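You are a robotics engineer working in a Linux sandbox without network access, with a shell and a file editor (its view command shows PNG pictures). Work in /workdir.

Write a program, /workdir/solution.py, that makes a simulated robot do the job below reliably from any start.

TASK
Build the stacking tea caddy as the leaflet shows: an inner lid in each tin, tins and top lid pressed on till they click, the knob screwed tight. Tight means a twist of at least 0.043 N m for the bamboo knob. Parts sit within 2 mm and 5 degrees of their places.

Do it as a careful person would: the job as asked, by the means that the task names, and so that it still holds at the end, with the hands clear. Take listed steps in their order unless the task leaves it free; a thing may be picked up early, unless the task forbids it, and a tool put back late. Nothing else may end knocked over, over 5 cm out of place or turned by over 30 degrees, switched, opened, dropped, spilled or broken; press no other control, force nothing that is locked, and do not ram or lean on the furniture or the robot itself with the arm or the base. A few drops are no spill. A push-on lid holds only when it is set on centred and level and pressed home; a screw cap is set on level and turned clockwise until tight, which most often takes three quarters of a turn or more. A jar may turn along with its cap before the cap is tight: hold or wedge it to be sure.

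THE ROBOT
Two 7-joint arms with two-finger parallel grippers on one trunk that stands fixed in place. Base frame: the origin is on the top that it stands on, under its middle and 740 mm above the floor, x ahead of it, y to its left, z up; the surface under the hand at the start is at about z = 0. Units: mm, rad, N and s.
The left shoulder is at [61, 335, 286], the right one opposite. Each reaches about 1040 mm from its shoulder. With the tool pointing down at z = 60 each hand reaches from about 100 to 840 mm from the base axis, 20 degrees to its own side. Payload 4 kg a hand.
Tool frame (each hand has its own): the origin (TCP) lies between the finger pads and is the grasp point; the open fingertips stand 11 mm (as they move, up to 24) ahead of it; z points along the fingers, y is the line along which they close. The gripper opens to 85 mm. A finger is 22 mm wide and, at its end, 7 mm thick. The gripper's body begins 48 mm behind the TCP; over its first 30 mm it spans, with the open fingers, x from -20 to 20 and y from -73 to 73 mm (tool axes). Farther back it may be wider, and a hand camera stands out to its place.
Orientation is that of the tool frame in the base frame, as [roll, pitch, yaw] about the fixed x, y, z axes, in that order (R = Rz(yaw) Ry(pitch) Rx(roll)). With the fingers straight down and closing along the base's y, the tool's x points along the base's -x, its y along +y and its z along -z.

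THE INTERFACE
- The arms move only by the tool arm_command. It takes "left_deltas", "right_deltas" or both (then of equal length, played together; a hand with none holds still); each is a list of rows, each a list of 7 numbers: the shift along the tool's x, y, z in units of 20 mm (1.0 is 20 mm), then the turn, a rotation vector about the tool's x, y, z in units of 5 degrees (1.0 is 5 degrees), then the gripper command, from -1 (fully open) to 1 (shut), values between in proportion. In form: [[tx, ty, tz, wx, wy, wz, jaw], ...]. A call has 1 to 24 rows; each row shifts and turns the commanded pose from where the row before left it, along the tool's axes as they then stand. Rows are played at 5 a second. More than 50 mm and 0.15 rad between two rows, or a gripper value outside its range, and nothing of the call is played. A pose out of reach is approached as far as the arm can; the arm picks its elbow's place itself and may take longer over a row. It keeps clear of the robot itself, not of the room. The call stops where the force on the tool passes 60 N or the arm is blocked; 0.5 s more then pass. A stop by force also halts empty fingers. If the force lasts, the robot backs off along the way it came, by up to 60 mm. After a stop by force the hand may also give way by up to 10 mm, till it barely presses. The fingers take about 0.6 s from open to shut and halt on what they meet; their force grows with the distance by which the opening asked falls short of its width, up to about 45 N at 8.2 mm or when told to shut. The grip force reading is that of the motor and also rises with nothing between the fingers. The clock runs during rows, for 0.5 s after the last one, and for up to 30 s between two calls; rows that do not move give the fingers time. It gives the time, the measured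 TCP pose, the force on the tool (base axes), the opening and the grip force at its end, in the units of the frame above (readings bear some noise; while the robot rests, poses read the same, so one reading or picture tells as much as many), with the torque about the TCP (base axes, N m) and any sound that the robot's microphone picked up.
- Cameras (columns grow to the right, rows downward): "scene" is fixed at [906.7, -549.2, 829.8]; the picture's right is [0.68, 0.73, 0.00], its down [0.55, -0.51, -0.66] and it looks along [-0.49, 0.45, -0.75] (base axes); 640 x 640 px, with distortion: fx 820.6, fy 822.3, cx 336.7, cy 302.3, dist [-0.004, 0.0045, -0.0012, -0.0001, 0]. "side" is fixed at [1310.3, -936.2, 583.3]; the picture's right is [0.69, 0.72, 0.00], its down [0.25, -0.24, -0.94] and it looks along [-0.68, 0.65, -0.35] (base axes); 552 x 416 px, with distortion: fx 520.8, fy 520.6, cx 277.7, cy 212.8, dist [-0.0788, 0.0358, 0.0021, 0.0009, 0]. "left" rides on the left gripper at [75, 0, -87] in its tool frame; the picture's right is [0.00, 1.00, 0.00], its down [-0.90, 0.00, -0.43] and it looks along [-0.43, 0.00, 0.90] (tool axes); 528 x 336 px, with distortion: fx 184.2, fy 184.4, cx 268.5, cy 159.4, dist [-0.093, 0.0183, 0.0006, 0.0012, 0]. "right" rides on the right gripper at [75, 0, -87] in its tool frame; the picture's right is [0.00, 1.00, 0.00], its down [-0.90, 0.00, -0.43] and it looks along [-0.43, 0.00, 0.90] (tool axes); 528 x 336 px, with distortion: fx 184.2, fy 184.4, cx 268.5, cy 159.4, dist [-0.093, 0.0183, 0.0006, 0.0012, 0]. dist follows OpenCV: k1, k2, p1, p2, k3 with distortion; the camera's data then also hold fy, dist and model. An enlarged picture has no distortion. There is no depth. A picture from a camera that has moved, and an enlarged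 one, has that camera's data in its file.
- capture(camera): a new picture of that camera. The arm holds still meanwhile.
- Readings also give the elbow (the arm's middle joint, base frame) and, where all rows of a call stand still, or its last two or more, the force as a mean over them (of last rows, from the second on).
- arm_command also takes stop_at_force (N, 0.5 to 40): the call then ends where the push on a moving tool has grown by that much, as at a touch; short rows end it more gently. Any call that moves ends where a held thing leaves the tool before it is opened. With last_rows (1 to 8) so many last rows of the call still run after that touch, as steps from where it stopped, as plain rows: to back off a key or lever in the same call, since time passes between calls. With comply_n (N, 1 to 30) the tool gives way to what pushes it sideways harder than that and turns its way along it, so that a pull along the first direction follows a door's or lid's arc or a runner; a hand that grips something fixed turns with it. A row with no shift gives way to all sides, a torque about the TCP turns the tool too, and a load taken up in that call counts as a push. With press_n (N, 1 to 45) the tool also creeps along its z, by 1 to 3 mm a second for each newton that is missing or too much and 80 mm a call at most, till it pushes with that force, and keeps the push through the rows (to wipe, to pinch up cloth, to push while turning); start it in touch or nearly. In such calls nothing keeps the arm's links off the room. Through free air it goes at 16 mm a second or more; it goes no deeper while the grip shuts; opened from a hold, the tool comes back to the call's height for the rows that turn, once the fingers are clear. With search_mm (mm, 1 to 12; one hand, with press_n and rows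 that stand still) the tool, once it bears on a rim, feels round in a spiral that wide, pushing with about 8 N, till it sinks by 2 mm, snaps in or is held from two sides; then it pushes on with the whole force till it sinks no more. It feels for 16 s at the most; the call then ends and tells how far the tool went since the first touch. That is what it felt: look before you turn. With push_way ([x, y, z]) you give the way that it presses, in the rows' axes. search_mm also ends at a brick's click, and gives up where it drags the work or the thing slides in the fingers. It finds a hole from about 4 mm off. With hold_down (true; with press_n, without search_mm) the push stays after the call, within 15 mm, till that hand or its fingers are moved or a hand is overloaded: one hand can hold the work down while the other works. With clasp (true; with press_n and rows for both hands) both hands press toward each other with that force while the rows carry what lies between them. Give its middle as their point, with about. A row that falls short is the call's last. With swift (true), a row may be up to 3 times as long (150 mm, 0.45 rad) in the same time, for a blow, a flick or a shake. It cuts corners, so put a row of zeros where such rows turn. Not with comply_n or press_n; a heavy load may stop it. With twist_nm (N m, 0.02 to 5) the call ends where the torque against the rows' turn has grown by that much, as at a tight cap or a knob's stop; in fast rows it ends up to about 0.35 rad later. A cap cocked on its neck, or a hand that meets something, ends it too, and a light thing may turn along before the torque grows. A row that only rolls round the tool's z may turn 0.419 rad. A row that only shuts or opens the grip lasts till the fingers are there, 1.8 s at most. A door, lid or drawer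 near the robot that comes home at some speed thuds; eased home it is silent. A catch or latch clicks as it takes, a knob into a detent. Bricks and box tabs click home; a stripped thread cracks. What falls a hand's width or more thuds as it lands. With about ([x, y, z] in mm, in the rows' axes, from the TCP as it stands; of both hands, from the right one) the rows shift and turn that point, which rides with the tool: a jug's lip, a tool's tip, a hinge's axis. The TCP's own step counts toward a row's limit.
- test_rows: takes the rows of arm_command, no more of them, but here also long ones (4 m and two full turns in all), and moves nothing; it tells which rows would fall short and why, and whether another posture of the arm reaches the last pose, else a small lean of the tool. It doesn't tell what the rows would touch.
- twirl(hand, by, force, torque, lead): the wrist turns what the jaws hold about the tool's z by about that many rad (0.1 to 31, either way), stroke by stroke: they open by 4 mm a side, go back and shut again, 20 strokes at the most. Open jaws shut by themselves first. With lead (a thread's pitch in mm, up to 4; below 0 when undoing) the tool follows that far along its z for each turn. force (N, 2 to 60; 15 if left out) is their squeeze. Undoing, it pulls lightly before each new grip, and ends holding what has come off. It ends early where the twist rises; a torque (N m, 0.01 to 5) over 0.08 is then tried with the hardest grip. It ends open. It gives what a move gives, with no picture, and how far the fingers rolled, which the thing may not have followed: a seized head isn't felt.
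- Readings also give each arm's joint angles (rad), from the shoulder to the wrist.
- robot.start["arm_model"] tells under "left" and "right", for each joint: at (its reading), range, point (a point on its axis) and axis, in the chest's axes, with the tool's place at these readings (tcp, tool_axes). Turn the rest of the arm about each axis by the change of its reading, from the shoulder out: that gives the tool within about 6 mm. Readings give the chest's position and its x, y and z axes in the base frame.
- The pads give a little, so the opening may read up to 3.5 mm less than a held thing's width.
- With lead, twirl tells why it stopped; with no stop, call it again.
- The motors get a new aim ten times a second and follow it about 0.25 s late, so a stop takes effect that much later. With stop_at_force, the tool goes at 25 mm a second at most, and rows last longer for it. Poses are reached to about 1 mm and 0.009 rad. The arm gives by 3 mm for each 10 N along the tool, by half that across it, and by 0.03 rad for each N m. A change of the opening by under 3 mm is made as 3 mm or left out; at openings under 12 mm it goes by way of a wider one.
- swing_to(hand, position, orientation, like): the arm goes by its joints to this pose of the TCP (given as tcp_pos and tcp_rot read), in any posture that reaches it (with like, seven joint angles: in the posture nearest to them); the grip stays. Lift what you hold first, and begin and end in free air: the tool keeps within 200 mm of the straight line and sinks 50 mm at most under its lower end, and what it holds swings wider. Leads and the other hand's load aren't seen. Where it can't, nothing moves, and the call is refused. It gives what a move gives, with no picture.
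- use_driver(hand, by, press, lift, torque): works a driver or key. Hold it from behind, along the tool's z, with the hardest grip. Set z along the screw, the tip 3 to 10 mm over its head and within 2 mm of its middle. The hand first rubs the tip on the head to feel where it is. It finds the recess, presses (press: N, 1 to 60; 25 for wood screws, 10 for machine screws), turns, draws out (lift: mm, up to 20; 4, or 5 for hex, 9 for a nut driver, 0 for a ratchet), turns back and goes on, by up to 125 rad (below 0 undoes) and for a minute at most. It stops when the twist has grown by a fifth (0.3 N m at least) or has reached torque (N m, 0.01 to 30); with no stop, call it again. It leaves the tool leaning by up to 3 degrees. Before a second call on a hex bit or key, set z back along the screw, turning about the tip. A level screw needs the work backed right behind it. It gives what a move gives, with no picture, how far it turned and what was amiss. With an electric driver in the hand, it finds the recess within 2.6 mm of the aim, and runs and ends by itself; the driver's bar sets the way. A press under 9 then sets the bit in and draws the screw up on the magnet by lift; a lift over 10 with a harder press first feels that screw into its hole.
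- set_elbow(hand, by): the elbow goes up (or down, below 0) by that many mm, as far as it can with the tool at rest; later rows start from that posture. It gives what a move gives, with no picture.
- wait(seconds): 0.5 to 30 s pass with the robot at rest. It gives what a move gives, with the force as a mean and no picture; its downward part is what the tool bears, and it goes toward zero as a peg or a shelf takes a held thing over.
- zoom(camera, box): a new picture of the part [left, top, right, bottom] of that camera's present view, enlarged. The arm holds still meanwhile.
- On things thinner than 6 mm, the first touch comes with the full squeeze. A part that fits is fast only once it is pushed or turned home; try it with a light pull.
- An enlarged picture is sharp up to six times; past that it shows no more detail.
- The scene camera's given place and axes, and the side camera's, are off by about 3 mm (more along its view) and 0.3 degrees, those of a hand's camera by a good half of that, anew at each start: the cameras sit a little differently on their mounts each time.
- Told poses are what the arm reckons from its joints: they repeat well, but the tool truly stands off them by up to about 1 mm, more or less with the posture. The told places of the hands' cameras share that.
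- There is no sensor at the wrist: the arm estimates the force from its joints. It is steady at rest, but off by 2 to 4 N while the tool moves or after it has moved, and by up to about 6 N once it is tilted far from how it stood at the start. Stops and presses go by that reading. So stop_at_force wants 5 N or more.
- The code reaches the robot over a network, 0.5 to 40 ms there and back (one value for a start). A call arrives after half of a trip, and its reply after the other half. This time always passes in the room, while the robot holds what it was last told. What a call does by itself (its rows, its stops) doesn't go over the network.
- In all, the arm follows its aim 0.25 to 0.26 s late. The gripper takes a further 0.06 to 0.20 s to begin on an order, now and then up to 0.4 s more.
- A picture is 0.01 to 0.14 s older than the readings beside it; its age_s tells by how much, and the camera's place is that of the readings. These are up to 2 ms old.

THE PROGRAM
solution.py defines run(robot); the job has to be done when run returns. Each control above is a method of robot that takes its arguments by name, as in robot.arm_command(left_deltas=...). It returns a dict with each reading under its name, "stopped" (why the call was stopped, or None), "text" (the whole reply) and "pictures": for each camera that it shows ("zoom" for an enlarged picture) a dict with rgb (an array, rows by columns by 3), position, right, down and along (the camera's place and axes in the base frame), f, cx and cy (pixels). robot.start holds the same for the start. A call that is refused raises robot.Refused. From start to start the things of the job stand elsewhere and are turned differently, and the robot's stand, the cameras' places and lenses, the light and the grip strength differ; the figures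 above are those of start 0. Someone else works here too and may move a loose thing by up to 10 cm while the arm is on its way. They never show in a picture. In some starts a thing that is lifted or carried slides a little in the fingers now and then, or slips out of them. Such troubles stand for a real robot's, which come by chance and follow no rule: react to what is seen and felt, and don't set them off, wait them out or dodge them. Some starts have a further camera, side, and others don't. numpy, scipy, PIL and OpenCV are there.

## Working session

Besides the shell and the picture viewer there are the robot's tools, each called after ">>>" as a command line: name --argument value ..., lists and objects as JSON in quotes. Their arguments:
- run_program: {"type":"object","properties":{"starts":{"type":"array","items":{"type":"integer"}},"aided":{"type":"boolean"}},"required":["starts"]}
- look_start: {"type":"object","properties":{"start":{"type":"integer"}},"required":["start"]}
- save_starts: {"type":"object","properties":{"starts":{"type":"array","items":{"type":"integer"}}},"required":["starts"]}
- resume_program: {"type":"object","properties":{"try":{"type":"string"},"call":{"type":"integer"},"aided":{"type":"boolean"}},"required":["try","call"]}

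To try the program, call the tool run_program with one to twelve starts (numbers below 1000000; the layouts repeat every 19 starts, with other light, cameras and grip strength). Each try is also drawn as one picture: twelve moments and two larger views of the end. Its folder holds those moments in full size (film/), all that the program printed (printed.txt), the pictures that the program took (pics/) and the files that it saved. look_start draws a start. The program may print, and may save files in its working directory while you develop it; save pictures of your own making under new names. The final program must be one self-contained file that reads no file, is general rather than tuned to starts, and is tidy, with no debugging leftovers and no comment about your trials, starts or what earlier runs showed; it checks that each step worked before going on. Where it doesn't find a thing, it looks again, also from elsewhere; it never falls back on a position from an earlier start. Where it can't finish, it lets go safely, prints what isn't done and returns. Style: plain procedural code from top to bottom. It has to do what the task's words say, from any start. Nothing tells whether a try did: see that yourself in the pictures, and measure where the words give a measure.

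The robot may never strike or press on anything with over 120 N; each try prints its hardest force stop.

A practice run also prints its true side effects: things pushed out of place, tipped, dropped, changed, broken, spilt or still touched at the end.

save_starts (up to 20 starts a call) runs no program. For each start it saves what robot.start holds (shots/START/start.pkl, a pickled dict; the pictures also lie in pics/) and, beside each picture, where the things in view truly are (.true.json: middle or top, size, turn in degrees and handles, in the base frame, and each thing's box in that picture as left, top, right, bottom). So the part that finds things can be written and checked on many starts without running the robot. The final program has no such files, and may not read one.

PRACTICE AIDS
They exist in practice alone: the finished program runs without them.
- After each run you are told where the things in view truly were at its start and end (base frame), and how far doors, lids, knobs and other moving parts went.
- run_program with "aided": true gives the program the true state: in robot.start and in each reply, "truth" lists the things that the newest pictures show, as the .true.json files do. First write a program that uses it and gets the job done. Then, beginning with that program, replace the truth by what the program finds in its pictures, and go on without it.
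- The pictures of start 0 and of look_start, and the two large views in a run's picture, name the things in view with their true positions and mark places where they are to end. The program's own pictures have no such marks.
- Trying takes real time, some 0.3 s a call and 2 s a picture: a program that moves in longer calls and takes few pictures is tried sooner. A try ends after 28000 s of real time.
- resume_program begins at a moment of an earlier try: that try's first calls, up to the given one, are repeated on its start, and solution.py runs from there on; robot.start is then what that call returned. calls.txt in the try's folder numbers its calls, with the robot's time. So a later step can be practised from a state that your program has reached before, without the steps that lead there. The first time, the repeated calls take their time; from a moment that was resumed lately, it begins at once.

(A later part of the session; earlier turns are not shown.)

View /tmp/m0.png

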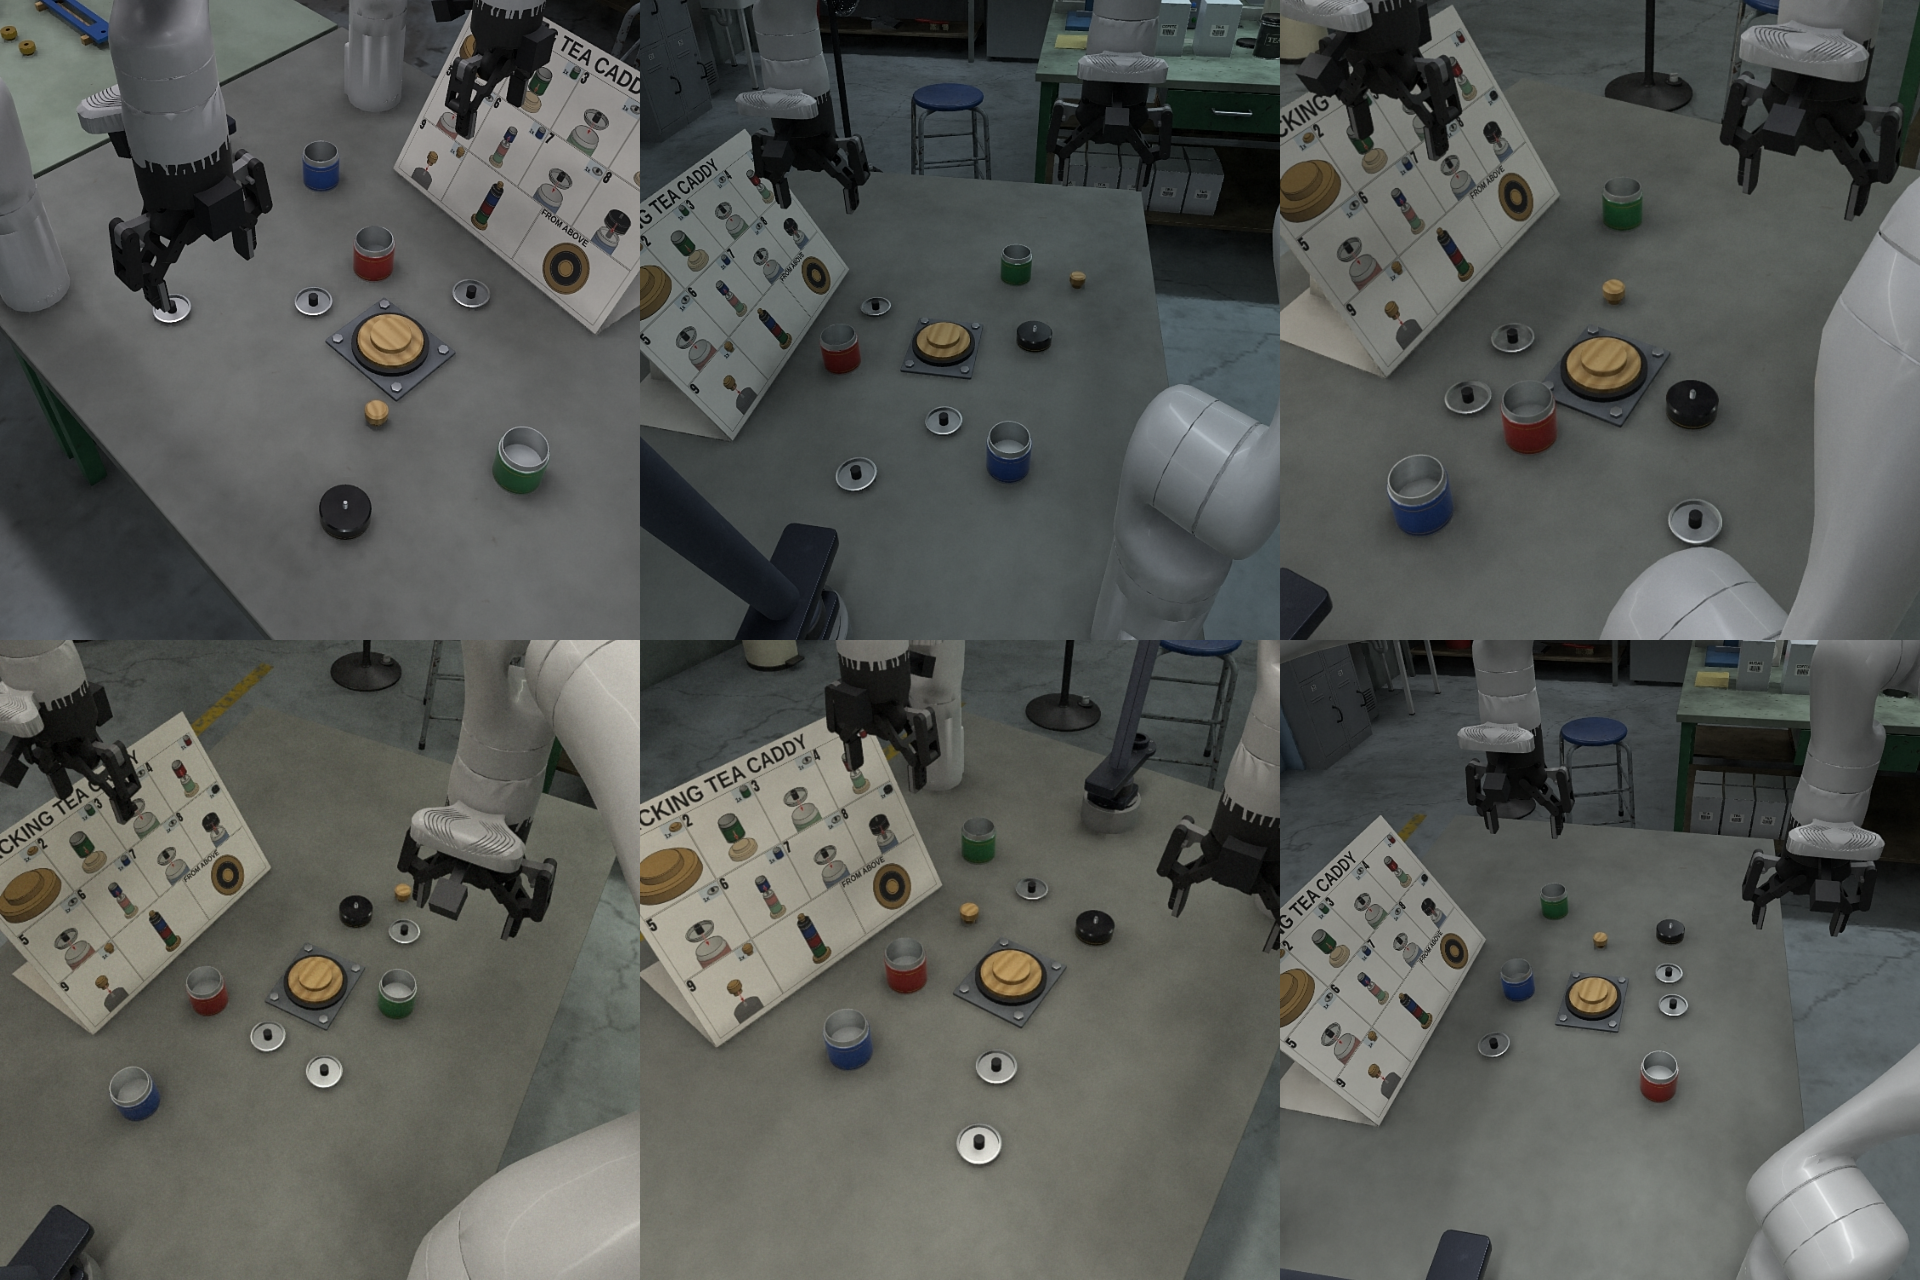

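View /tmp/m1.png

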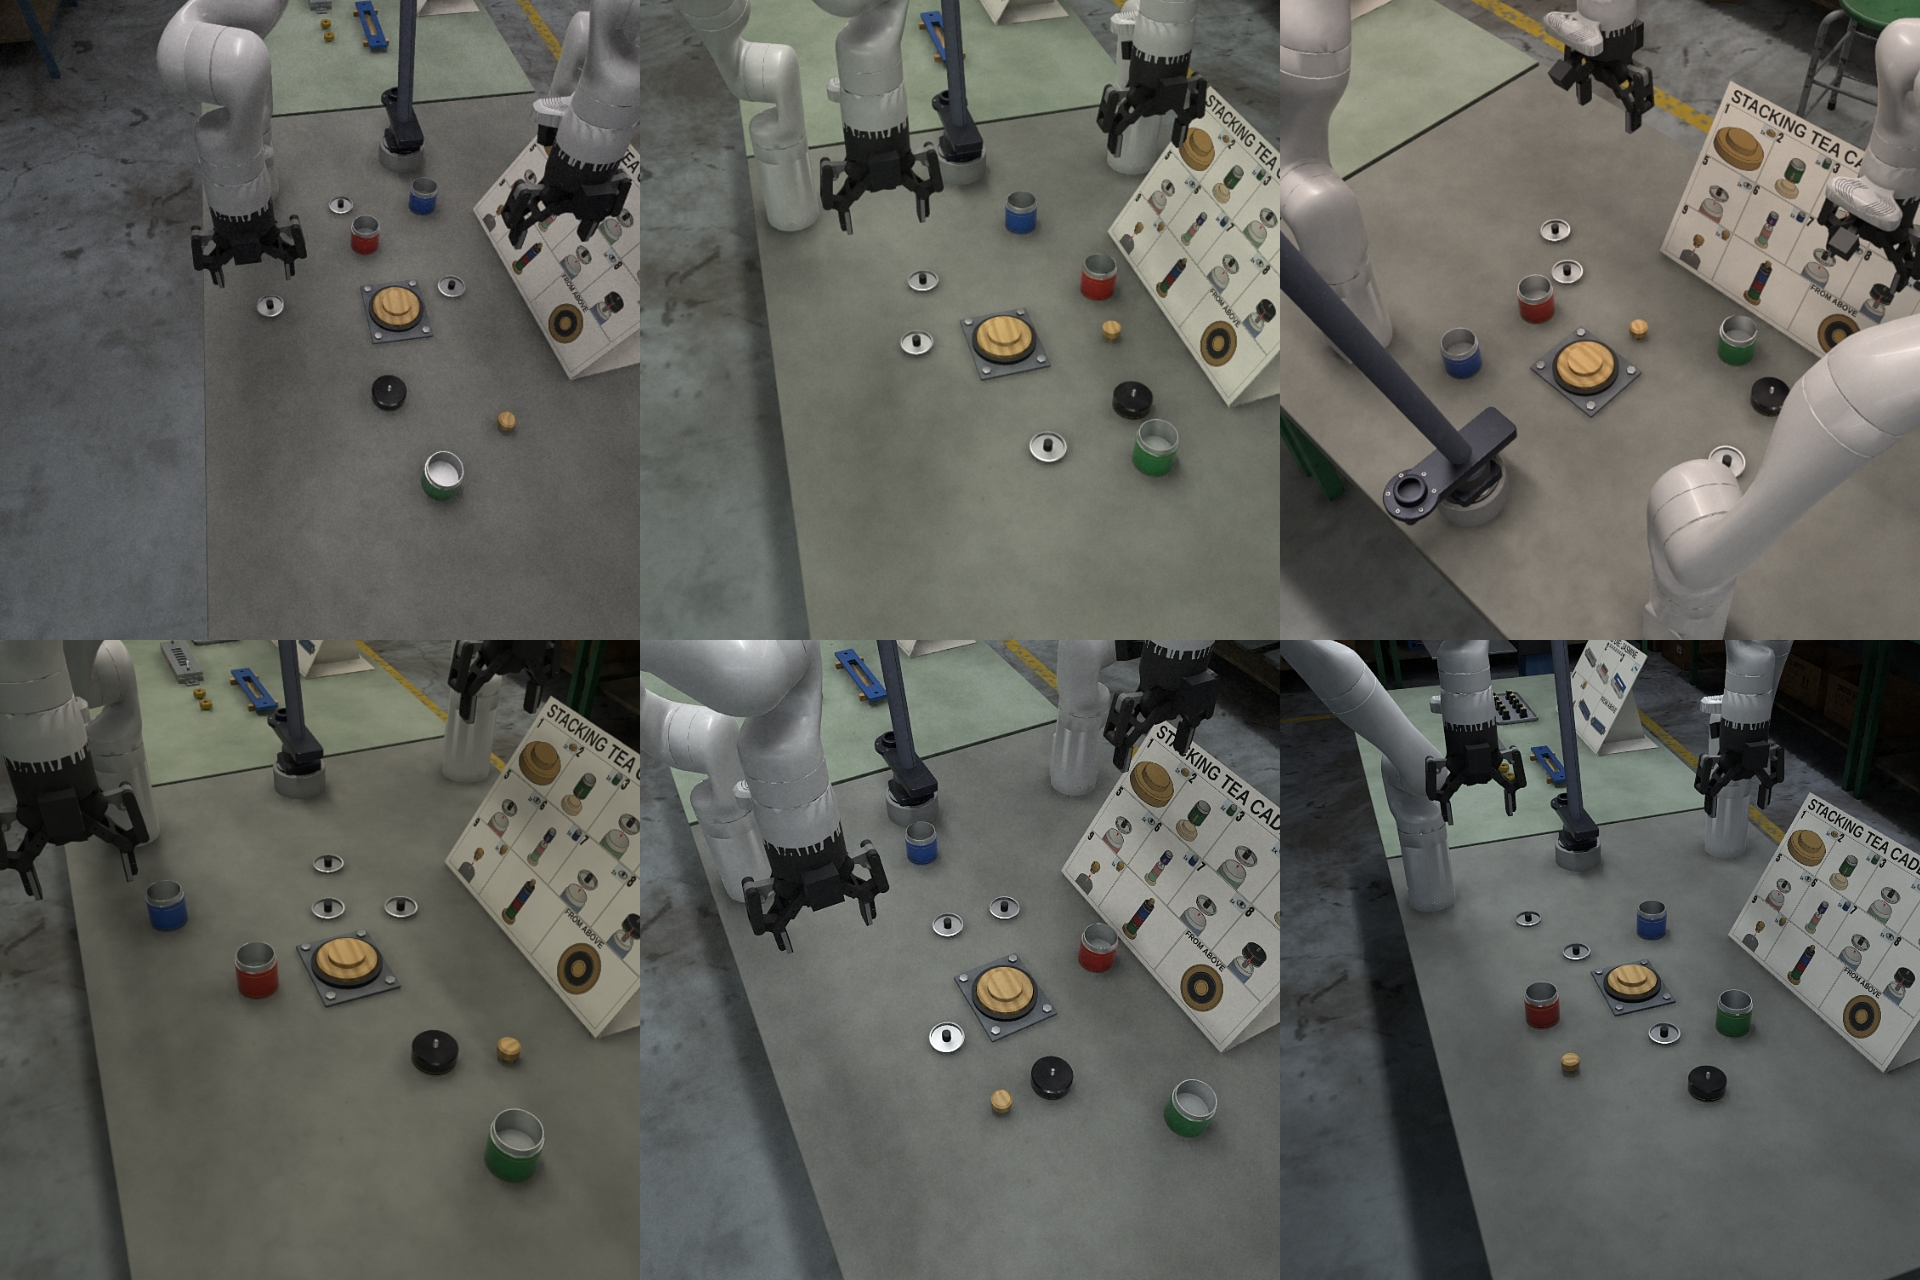

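View /tmp/m2.png

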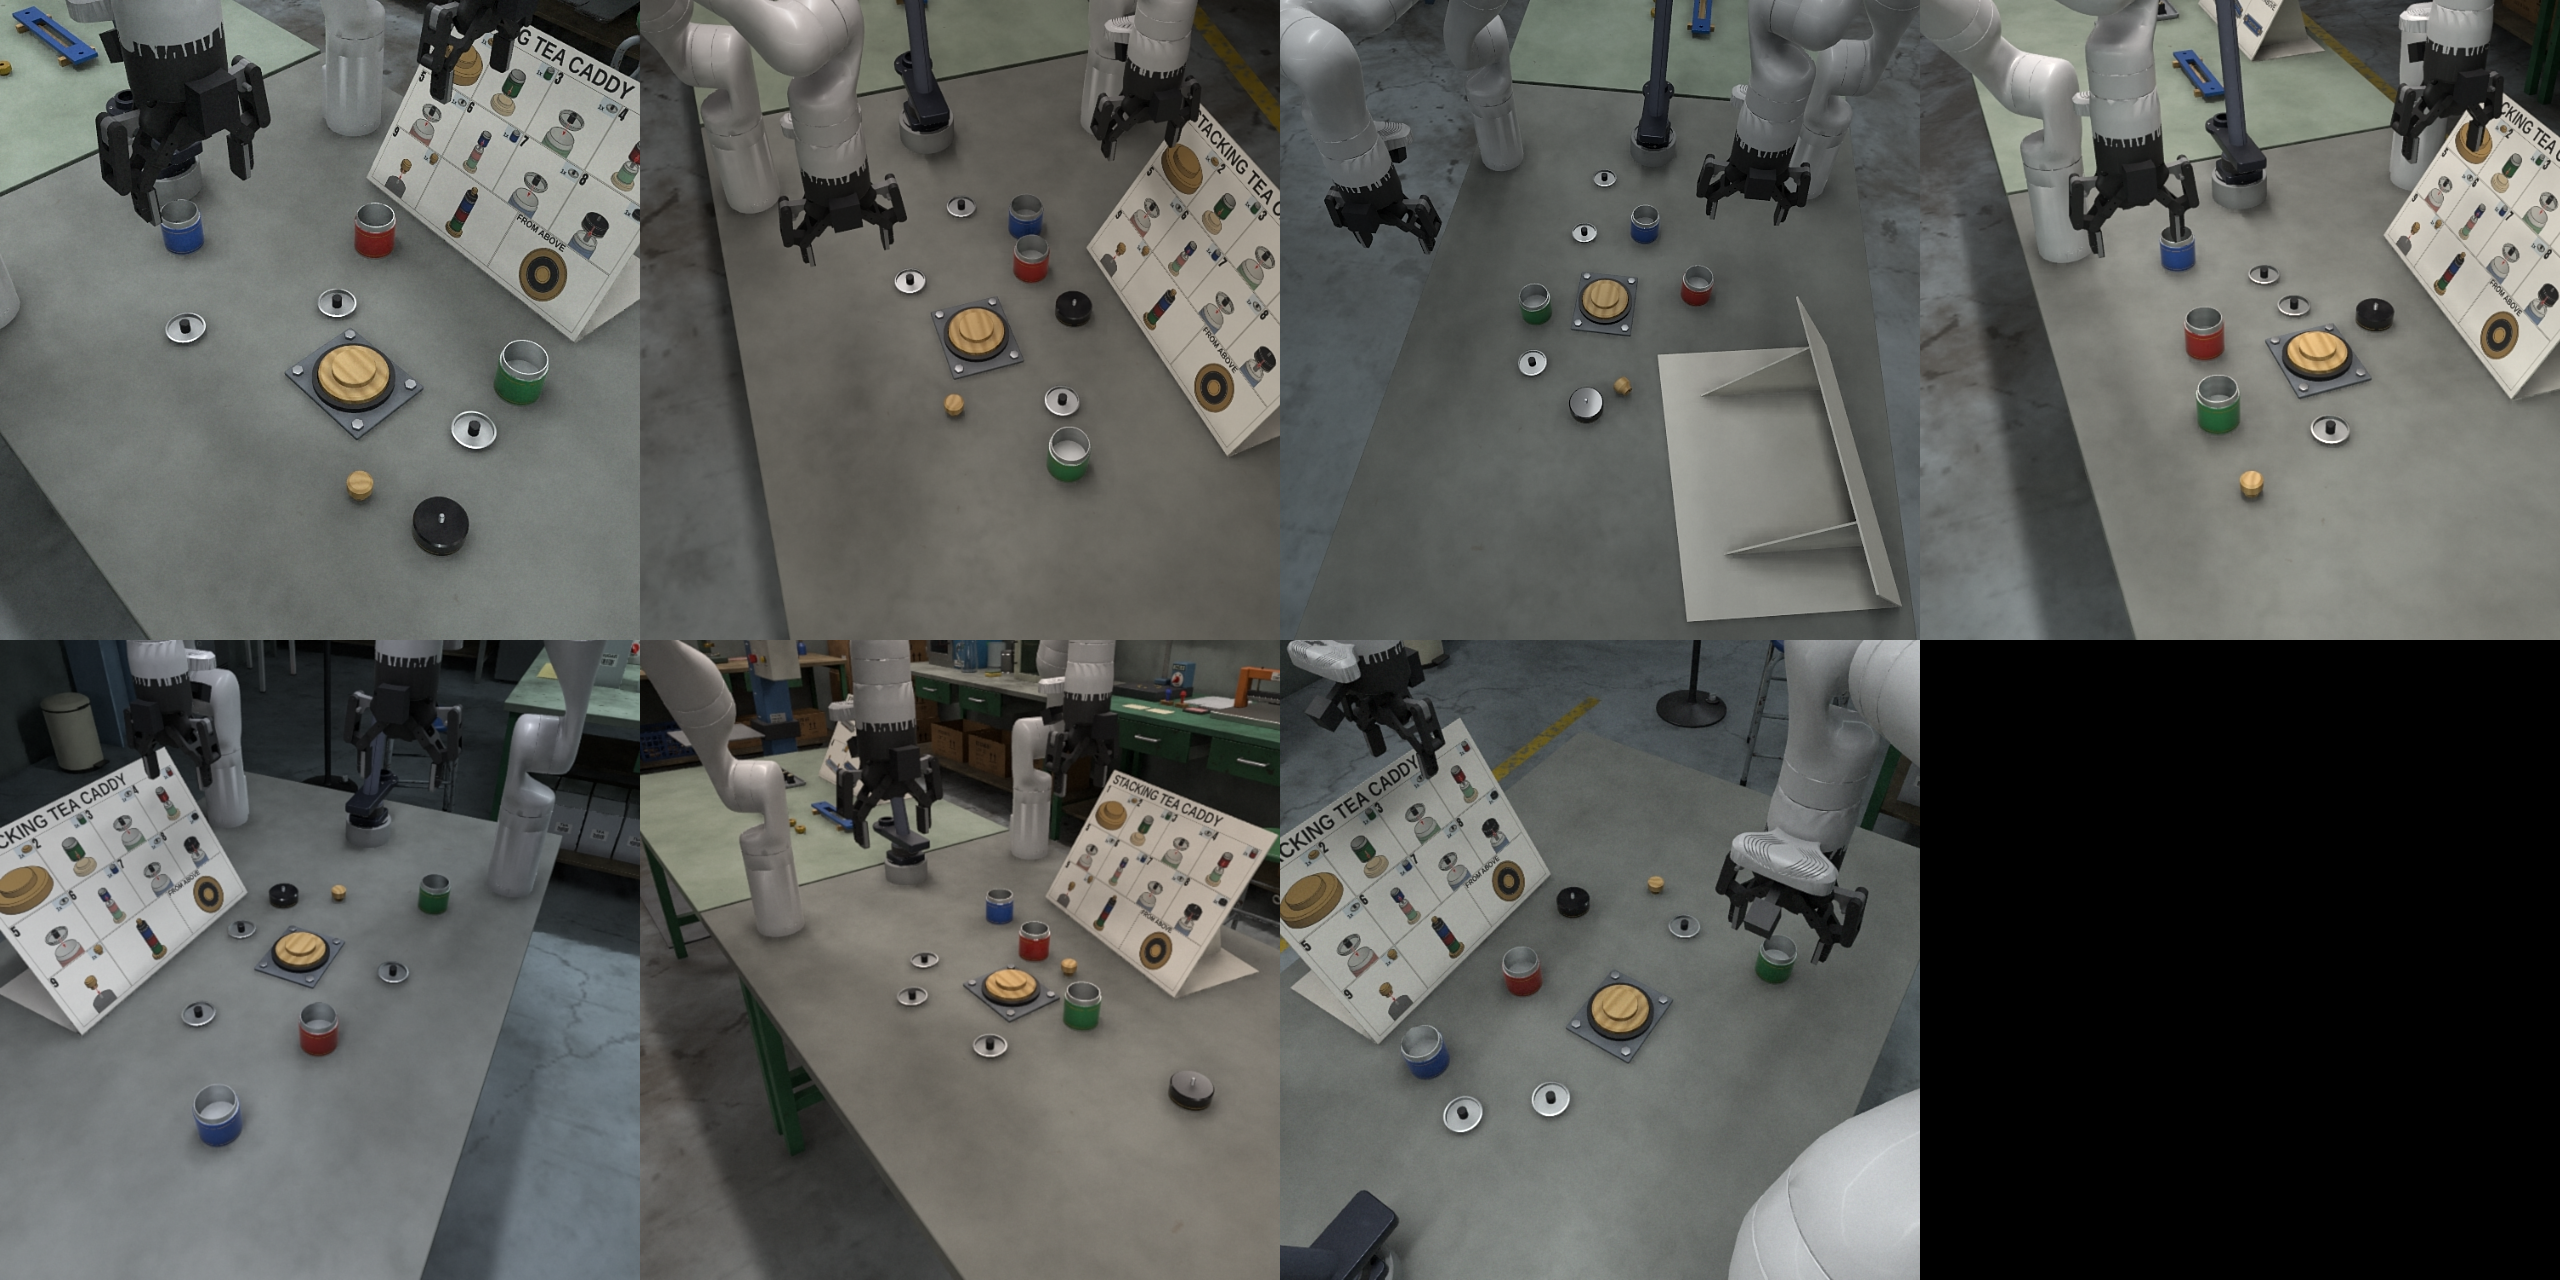

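```bash
cd /workdir && cat > solution.py <<'EOF'
import numpy as np, json
from PIL import Image
def run(robot):
    s=robot.start
    print(json.dumps(s.get('truth'))[:3000])
    r=robot.zoom(camera='scene',box=[0,80,320,400])
    print(r['text']); print({k:(v if k!='rgb' else v.shape) for k,v in r['pictures']['zoom'].items()})
    r=robot.zoom(camera='scene',box=[0,170,160,330])
    r=robot.zoom(camera='scene',box=[140,100,300,260])
    r=robot.zoom(camera='scene',box=[40,250,200,410])
    r=robot.zoom(camera='scene',box=[300,270,440,410])
    r=robot.zoom(camera='scene',box=[160,350,270,460])
    r=robot.zoom(camera='scene',box=[290,450,390,550])
    r=robot.zoom(camera='scene',box=[300,240,360,300])
    r=robot.zoom(camera='scene',box=[420,255,490,325])
    r=robot.zoom(camera='right',box=[0,0,528,336])
    print(r['text']); print({k:(v if k!='rgb' else v.shape) for k,v in r['pictures']['zoom'].items()})
    r=robot.zoom(camera='right',box=[200,100,300,200])
    print(r['text']); print({k:(v if k!='rgb' else v.shape) for k,v in r['pictures']['zoom'].items()})
    r=robot.arm_command(left_deltas=[[0,0,-1,0,0,0,-1]])
    print(r['text']); print(r.keys(), r['pictures'].keys())
    print([a for a in dir(robot) if not a.startswith('__')])
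EOF
```

```text
(no output)
```

>>> run_program --starts '[4]' --aided true

```text
start 4: the program ran to its end; ended at 1 s after 12 calls; force stops 0; side effects: none; picture: runs/002_start4/film.png
truly, at the start (base frame, mm): inner lid middle [565.0, 109.0, 8.0], turned -107.0 degrees; inner lid middle [666.0, 147.0, 8.0], turned 151.0 degrees; inner lid middle [248.0, -19.0, 8.0], turned -34.0 degrees; green stacking tin middle [214.0, -140.0, 29.0], turned -14.0 degrees; red stacking tin middle [505.0, -74.0, 29.0], turned 110.0 degrees; blue stacking tin middle [645.0, -60.0, 29.0], turned 32.0 degrees; top lid middle [281.0, 106.0, 17.0], turned -2.0 degrees; bamboo knob middle [357.0, -66.0, 13.0], turned 21.0 degrees; leaflet middle [511.0, -269.0, 133.0], turned 171.0 degrees; bamboo caddy foot middle [430.0, 50.0, 19.0], turned -180.0 degrees
truly, at the end (base frame, mm): inner lid middle [565.0, 109.0, 8.0], turned -107.0 degrees; inner lid middle [666.0, 147.0, 8.0], turned 151.0 degrees; inner lid middle [248.0, -19.0, 8.0], turned -34.0 degrees; green stacking tin middle [214.0, -140.0, 29.0], turned -14.0 degrees; red stacking tin middle [505.0, -74.0, 29.0], turned 110.0 degrees; blue stacking tin middle [645.0, -60.0, 29.0], turned 32.0 degrees; top lid middle [281.0, 106.0, 17.0], turned -2.0 degrees; bamboo knob middle [357.0, -66.0, 13.0], turned 21.0 degrees; leaflet middle [511.0, -269.0, 133.0], turned 171.0 degrees; bamboo caddy foot middle [430.0, 50.0, 19.0], turned -180.0 degrees
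_z": [0.0, 25.0]}, {"name": "leaflet", "centre": [511.0, -269.0, 133.0], "size": [420.0, 193.0, 265.0], "yaw": 171.0, "tilt": 0, "foot_top_z": [0.0, 265.0]}, {"name": "bamboo caddy foot", "centre": [430.0, 50.0, 19.0], "size": [84.0, 84.0, 25.0], "yaw": -180.0, "tilt": 0, "foot_top_z": [6.0, 31.0]}]
2.00 times; it has an f, cx and cy of its own
{'position': array([1003.3,  355.1,  744.3]), 'right': array([-0.5346,  0.8451,  0.    ]), 'down': array([ 0.6017,  0.3806, -0.7022]), 'along': array([-0.5935, -0.3754, -0.7119]), 'f': 1399.3, 'cx': 673.2, 'cy': 443.6, 'age_s': 0.033, 'rgb': (640, 640, 3)}
0.88 times; it has an f, cx and cy of its own
{'position': array([ 365.7, -130.6,  368.5]), 'right': array([-6.e-04,  1.e+00,  1.e-04]), 'down': array([9.023e-01, 5.000e-04, 4.311e-01]), 'along': array([ 4.311e-01,  4.000e-04, -9.023e-01]), 'f': 162.5, 'cx': 270.0, 'cy': 160.0, 'age_s': 0.046, 'rgb': (335, 528, 3)}
3.28 times; it has an f, cx and cy of its own
{'position': array([ 365.7, -130.6,  368.5]), 'right': array([-6.e-04,  1.e+00,  1.e-04]), 'down': array([9.024e-01, 5.000e-04, 4.311e-01]), 'along': array([ 4.311e-01,  4.000e-04, -9.024e-01]), 'f': 603.9, 'cx': 326.8, 'cy': 199.4, 'age_s': 0.053, 'rgb': (335, 528, 3)}
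clock: 1.2
left_tcp_pos: [454.9, 297.1, 285.4]
left_tcp_rot: [3.14, 0.002, 3.14]
left_force: [0.3, -1.6, -1.9]
left_wrist_torque: [0.32, -0.03, -0.01]
left_gripper_width: 85.1
left_gripper_force: 0.1
left_joint angles: [-0.763, 0.56, -1.344, 1.632, 0.557, 1.4, 2.494]
left_elbow: [211.0, 488.0, 646.1]
right_tcp_pos: [440.8, -131.0, 281.5]
right_tcp_rot: [-3.142, 0.0, -3.14]
right_force: [0.1, -0.1, 0.0]
right_wrist_torque: [0.01, 0.01, 0.01]
right_gripper_width: 85.1
right_gripper_force: 0.0
right_joint angles: [0.024, 0.387, -0.651, 1.548, 0.241, 1.288, 2.435]
right_elbow: [215.0, -333.2, 676.8]
left joints allow a turn about the tool's z of: [1.047, -6.109]
chest position: [-0.0, -0.1, 286.0]
chest axes: [[1.0, 0.0, 0.0], [0.0, 1.0, 0.0], [0.0, 0.0, 1.0]]
dict_keys(['stopped', 'text', 'clock', 'left_tcp_pos', 'left_tcp_rot', 'left_force', 'left_wrist_torque', 'left_gripper_width', 'left_gripper_force', 'left_joint angles', 'left_elbow', 'right_tcp_pos', 'right_tcp_rot', 'right_force', 'right_wrist_torque', 'right_gripper_width', 'right_gripper_force', 'right_joint angles', 'right_elbow', "left joints allow a turn about the tool's z of", 'chest position', 'chest axes', 'truth', 'pictures']) dict_keys([])
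['Refused', '_answer', '_n', 'start']
```

```bash
cd /workdir && ls runs/002_start4 runs/002_start4/* && cat runs/002_start4/calls.txt | head -20; python3 -c "
from PIL import Image
import glob
fs=sorted(glob.glob('runs/002_start4/pics/*zoom*.png'))
print(fs)
W=Image.new('RGB',(1280,1280))
for k,f in enumerate(fs[:4]): W.paste(Image.open(f),(640*(k%2),640*(k//2)))
W.save('/tmp/a.png')
W=Image.new('RGB',(1920,1280))
for k,f in enumerate(fs[4:10]): W.paste(Image.open(f),(640*(k%3),640*(k//3)))
W.save('/tmp/b.png')
"
```

```text
runs/002_start4/calls.txt
runs/002_start4/film.png
runs/002_start4/printed.txt
runs/002_start4/solution.py

runs/002_start4:
calls.txt
film
film.png
pics
printed.txt
solution.py

runs/002_start4/film:
00_0s.png
01_0s.png
02_0s.png
03_0s.png
04_0s.png
05_0s.png
06_1s.png
07_1s.png
08_1s.png
09_1s.png
10_1s.png
11_1s.png

runs/002_start4/pics:
000_left.json
000_left.png
000_right.json
000_right.png
000_scene.json
000_scene.png
000_side.json
000_side.png
001_zoom.json
001_zoom.png
002_zoom.json
002_zoom.png
003_zoom.json
003_zoom.png
004_zoom.json
004_zoom.png
005_zoom.json
005_zoom.png
006_zoom.json
006_zoom.png
007_zoom.json
007_zoom.png
008_zoom.json
008_zoom.png
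009_zoom.json
009_zoom.png
010_zoom.json
010_zoom.png
011_zoom.json
011_zoom.png
1 0.1 s zoom
2 0.1 s zoom
3 0.1 s zoom
4 0.2 s zoom
5 0.2 s zoom
6 0.3 s zoom
7 0.3 s zoom
8 0.4 s zoom
9 0.4 s zoom
10 0.5 s zoom
11 0.5 s zoom
12 1.2 s arm_command
['runs/002_start4/pics/001_zoom.png', 'runs/002_start4/pics/002_zoom.png', 'runs/002_start4/pics/003_zoom.png', 'runs/002_start4/pics/004_zoom.png', 'runs/002_start4/pics/005_zoom.png', 'runs/002_start4/pics/006_zoom.png', 'runs/002_start4/pics/007_zoom.png', 'runs/002_start4/pics/008_zoom.png', 'runs/002_start4/pics/009_zoom.png', 'runs/002_start4/pics/010_zoom.png', 'runs/002_start4/pics/011_zoom.png']
```

View /tmp/a.png

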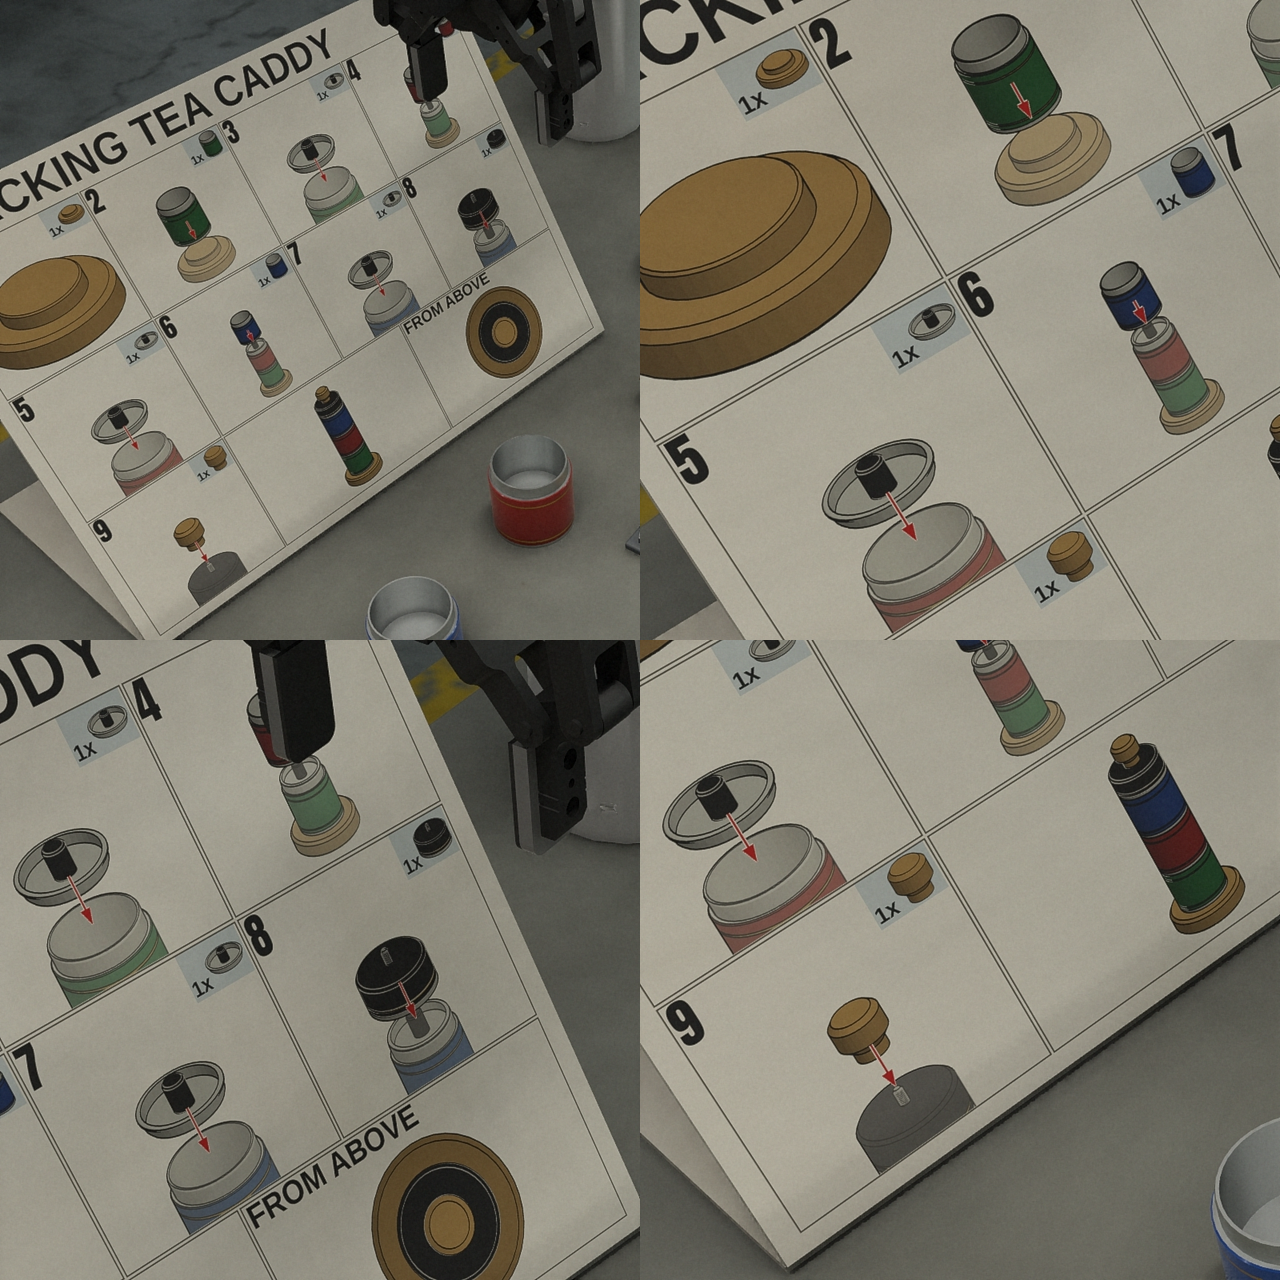

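View /tmp/b.png

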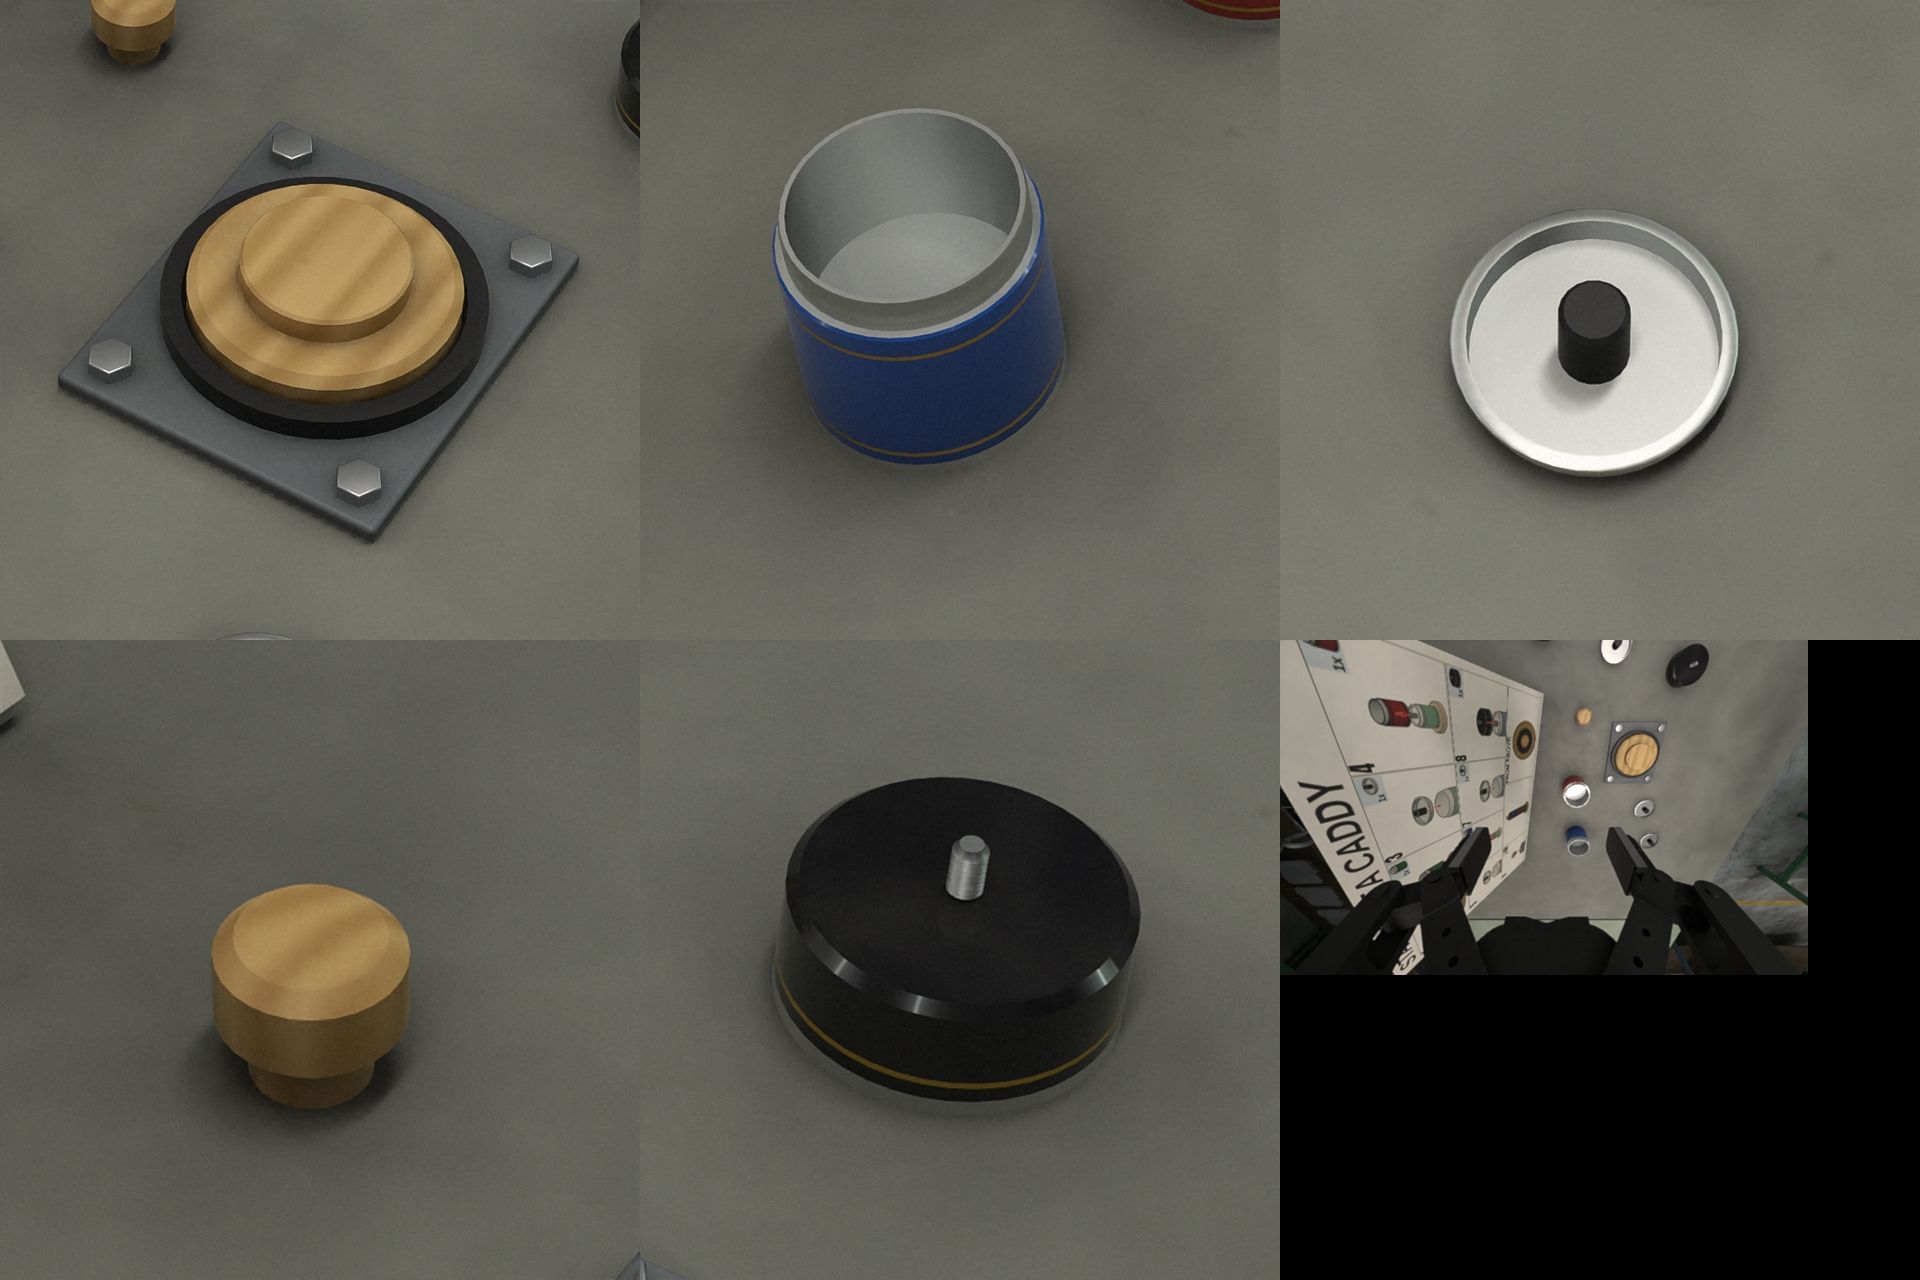

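>>> save_starts --starts '[19,20,23,27,28,33,36,52,71,90,109,128,46,47,55,35,25,29,31,38]'

```text
shots/19: start.pkl, pics/000_scene.true.json, pics/000_right.true.json, pics/000_left.true.json, pics/000_side.true.json
shots/20: start.pkl, pics/000_scene.true.json, pics/000_right.true.json, pics/000_left.true.json, pics/000_side.true.json
shots/23: start.pkl, pics/000_scene.true.json, pics/000_right.true.json, pics/000_left.true.json, pics/000_side.true.json
shots/27: start.pkl, pics/000_scene.true.json, pics/000_right.true.json, pics/000_left.true.json, pics/000_side.true.json
shots/28: start.pkl, pics/000_scene.true.json, pics/000_right.true.json, pics/000_left.true.json, pics/000_side.true.json
shots/33: start.pkl, pics/000_scene.true.json, pics/000_right.true.json, pics/000_left.true.json, pics/000_side.true.json
shots/36: start.pkl, pics/000_scene.true.json, pics/000_right.true.json, pics/000_left.true.json, pics/000_side.true.json
shots/52: start.pkl, pics/000_scene.true.json, pics/000_right.true.json, pics/000_left.true.json, pics/000_side.true.json
shots/71: start.pkl, pics/000_scene.true.json, pics/000_right.true.json, pics/000_left.true.json, pics/000_side.true.json
shots/90: start.pkl, pics/000_scene.true.json, pics/000_right.true.json, pics/000_left.true.json, pics/000_side.true.json
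shots/109: start.pkl, pics/000_scene.true.json, pics/000_right.true.json, pics/000_left.true.json, pics/000_side.true.json
shots/128: start.pkl, pics/000_scene.true.json, pics/000_right.true.json, pics/000_left.true.json, pics/000_side.true.json
shots/46: start.pkl, pics/000_scene.true.json, pics/000_right.true.json, pics/000_left.true.json, pics/000_side.true.json
shots/47: start.pkl, pics/000_scene.true.json, pics/000_right.true.json, pics/000_left.true.json, pics/000_side.true.json
shots/55: start.pkl, pics/000_scene.true.json, pics/000_right.true.json, pics/000_left.true.json, pics/000_side.true.json
shots/35: start.pkl, pics/000_scene.true.json, pics/000_right.true.json, pics/000_left.true.json, pics/000_side.true.json
shots/25: start.pkl, pics/000_scene.true.json, pics/000_right.true.json, pics/000_left.true.json, pics/000_side.true.json
shots/29: start.pkl, pics/000_scene.true.json, pics/000_right.true.json, pics/000_left.true.json, pics/000_side.true.json
shots/31: start.pkl, pics/000_scene.true.json, pics/000_right.true.json, pics/000_left.true.json, pics/000_side.true.json
shots/38: start.pkl, pics/000_scene.true.json, pics/000_right.true.json, pics/000_left.true.json, pics/000_side.true.json
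```

>>> look_start --start 14

```text
clock: 0.0
left_tcp_pos: [431.9, 157.4, 294.4]
left_tcp_rot: [3.142, 0.0, -3.142]
left_force: [0.0, 0.0, 0.0]
left_wrist_torque: [0.0, 0.0, 0.0]
left_gripper_width: 85.3
left_gripper_force: 0.1
left_joint angles: [-0.047, 0.328, -0.654, 1.578, 0.204, 1.304, 2.506]
left_elbow: [191.0, 343.0, 685.2]
right_tcp_pos: [519.4, -339.8, 258.9]
right_tcp_rot: [3.142, 0.0, 3.141]
right_force: [0.0, 0.0, 0.0]
right_wrist_torque: [0.0, 0.0, 0.0]
right_gripper_width: 85.3
right_gripper_force: 0.0
right_joint angles: [0.679, 0.592, 1.169, 1.539, -0.55, 1.379, -2.604]
right_elbow: [252.0, -187.2, 632.0]
chest position: [0.1, -0.0, 285.7]
chest axes: [[1.0, -0.0002, 0.0], [0.0002, 1.0, 0.0], [0.0, 0.0, 1.0]]
pictures: runs/004_start14/pics/000_scene.png, runs/004_start14/pics/000_right.png, runs/004_start14/pics/000_left.png, runs/004_start14/pics/000_side.png
```

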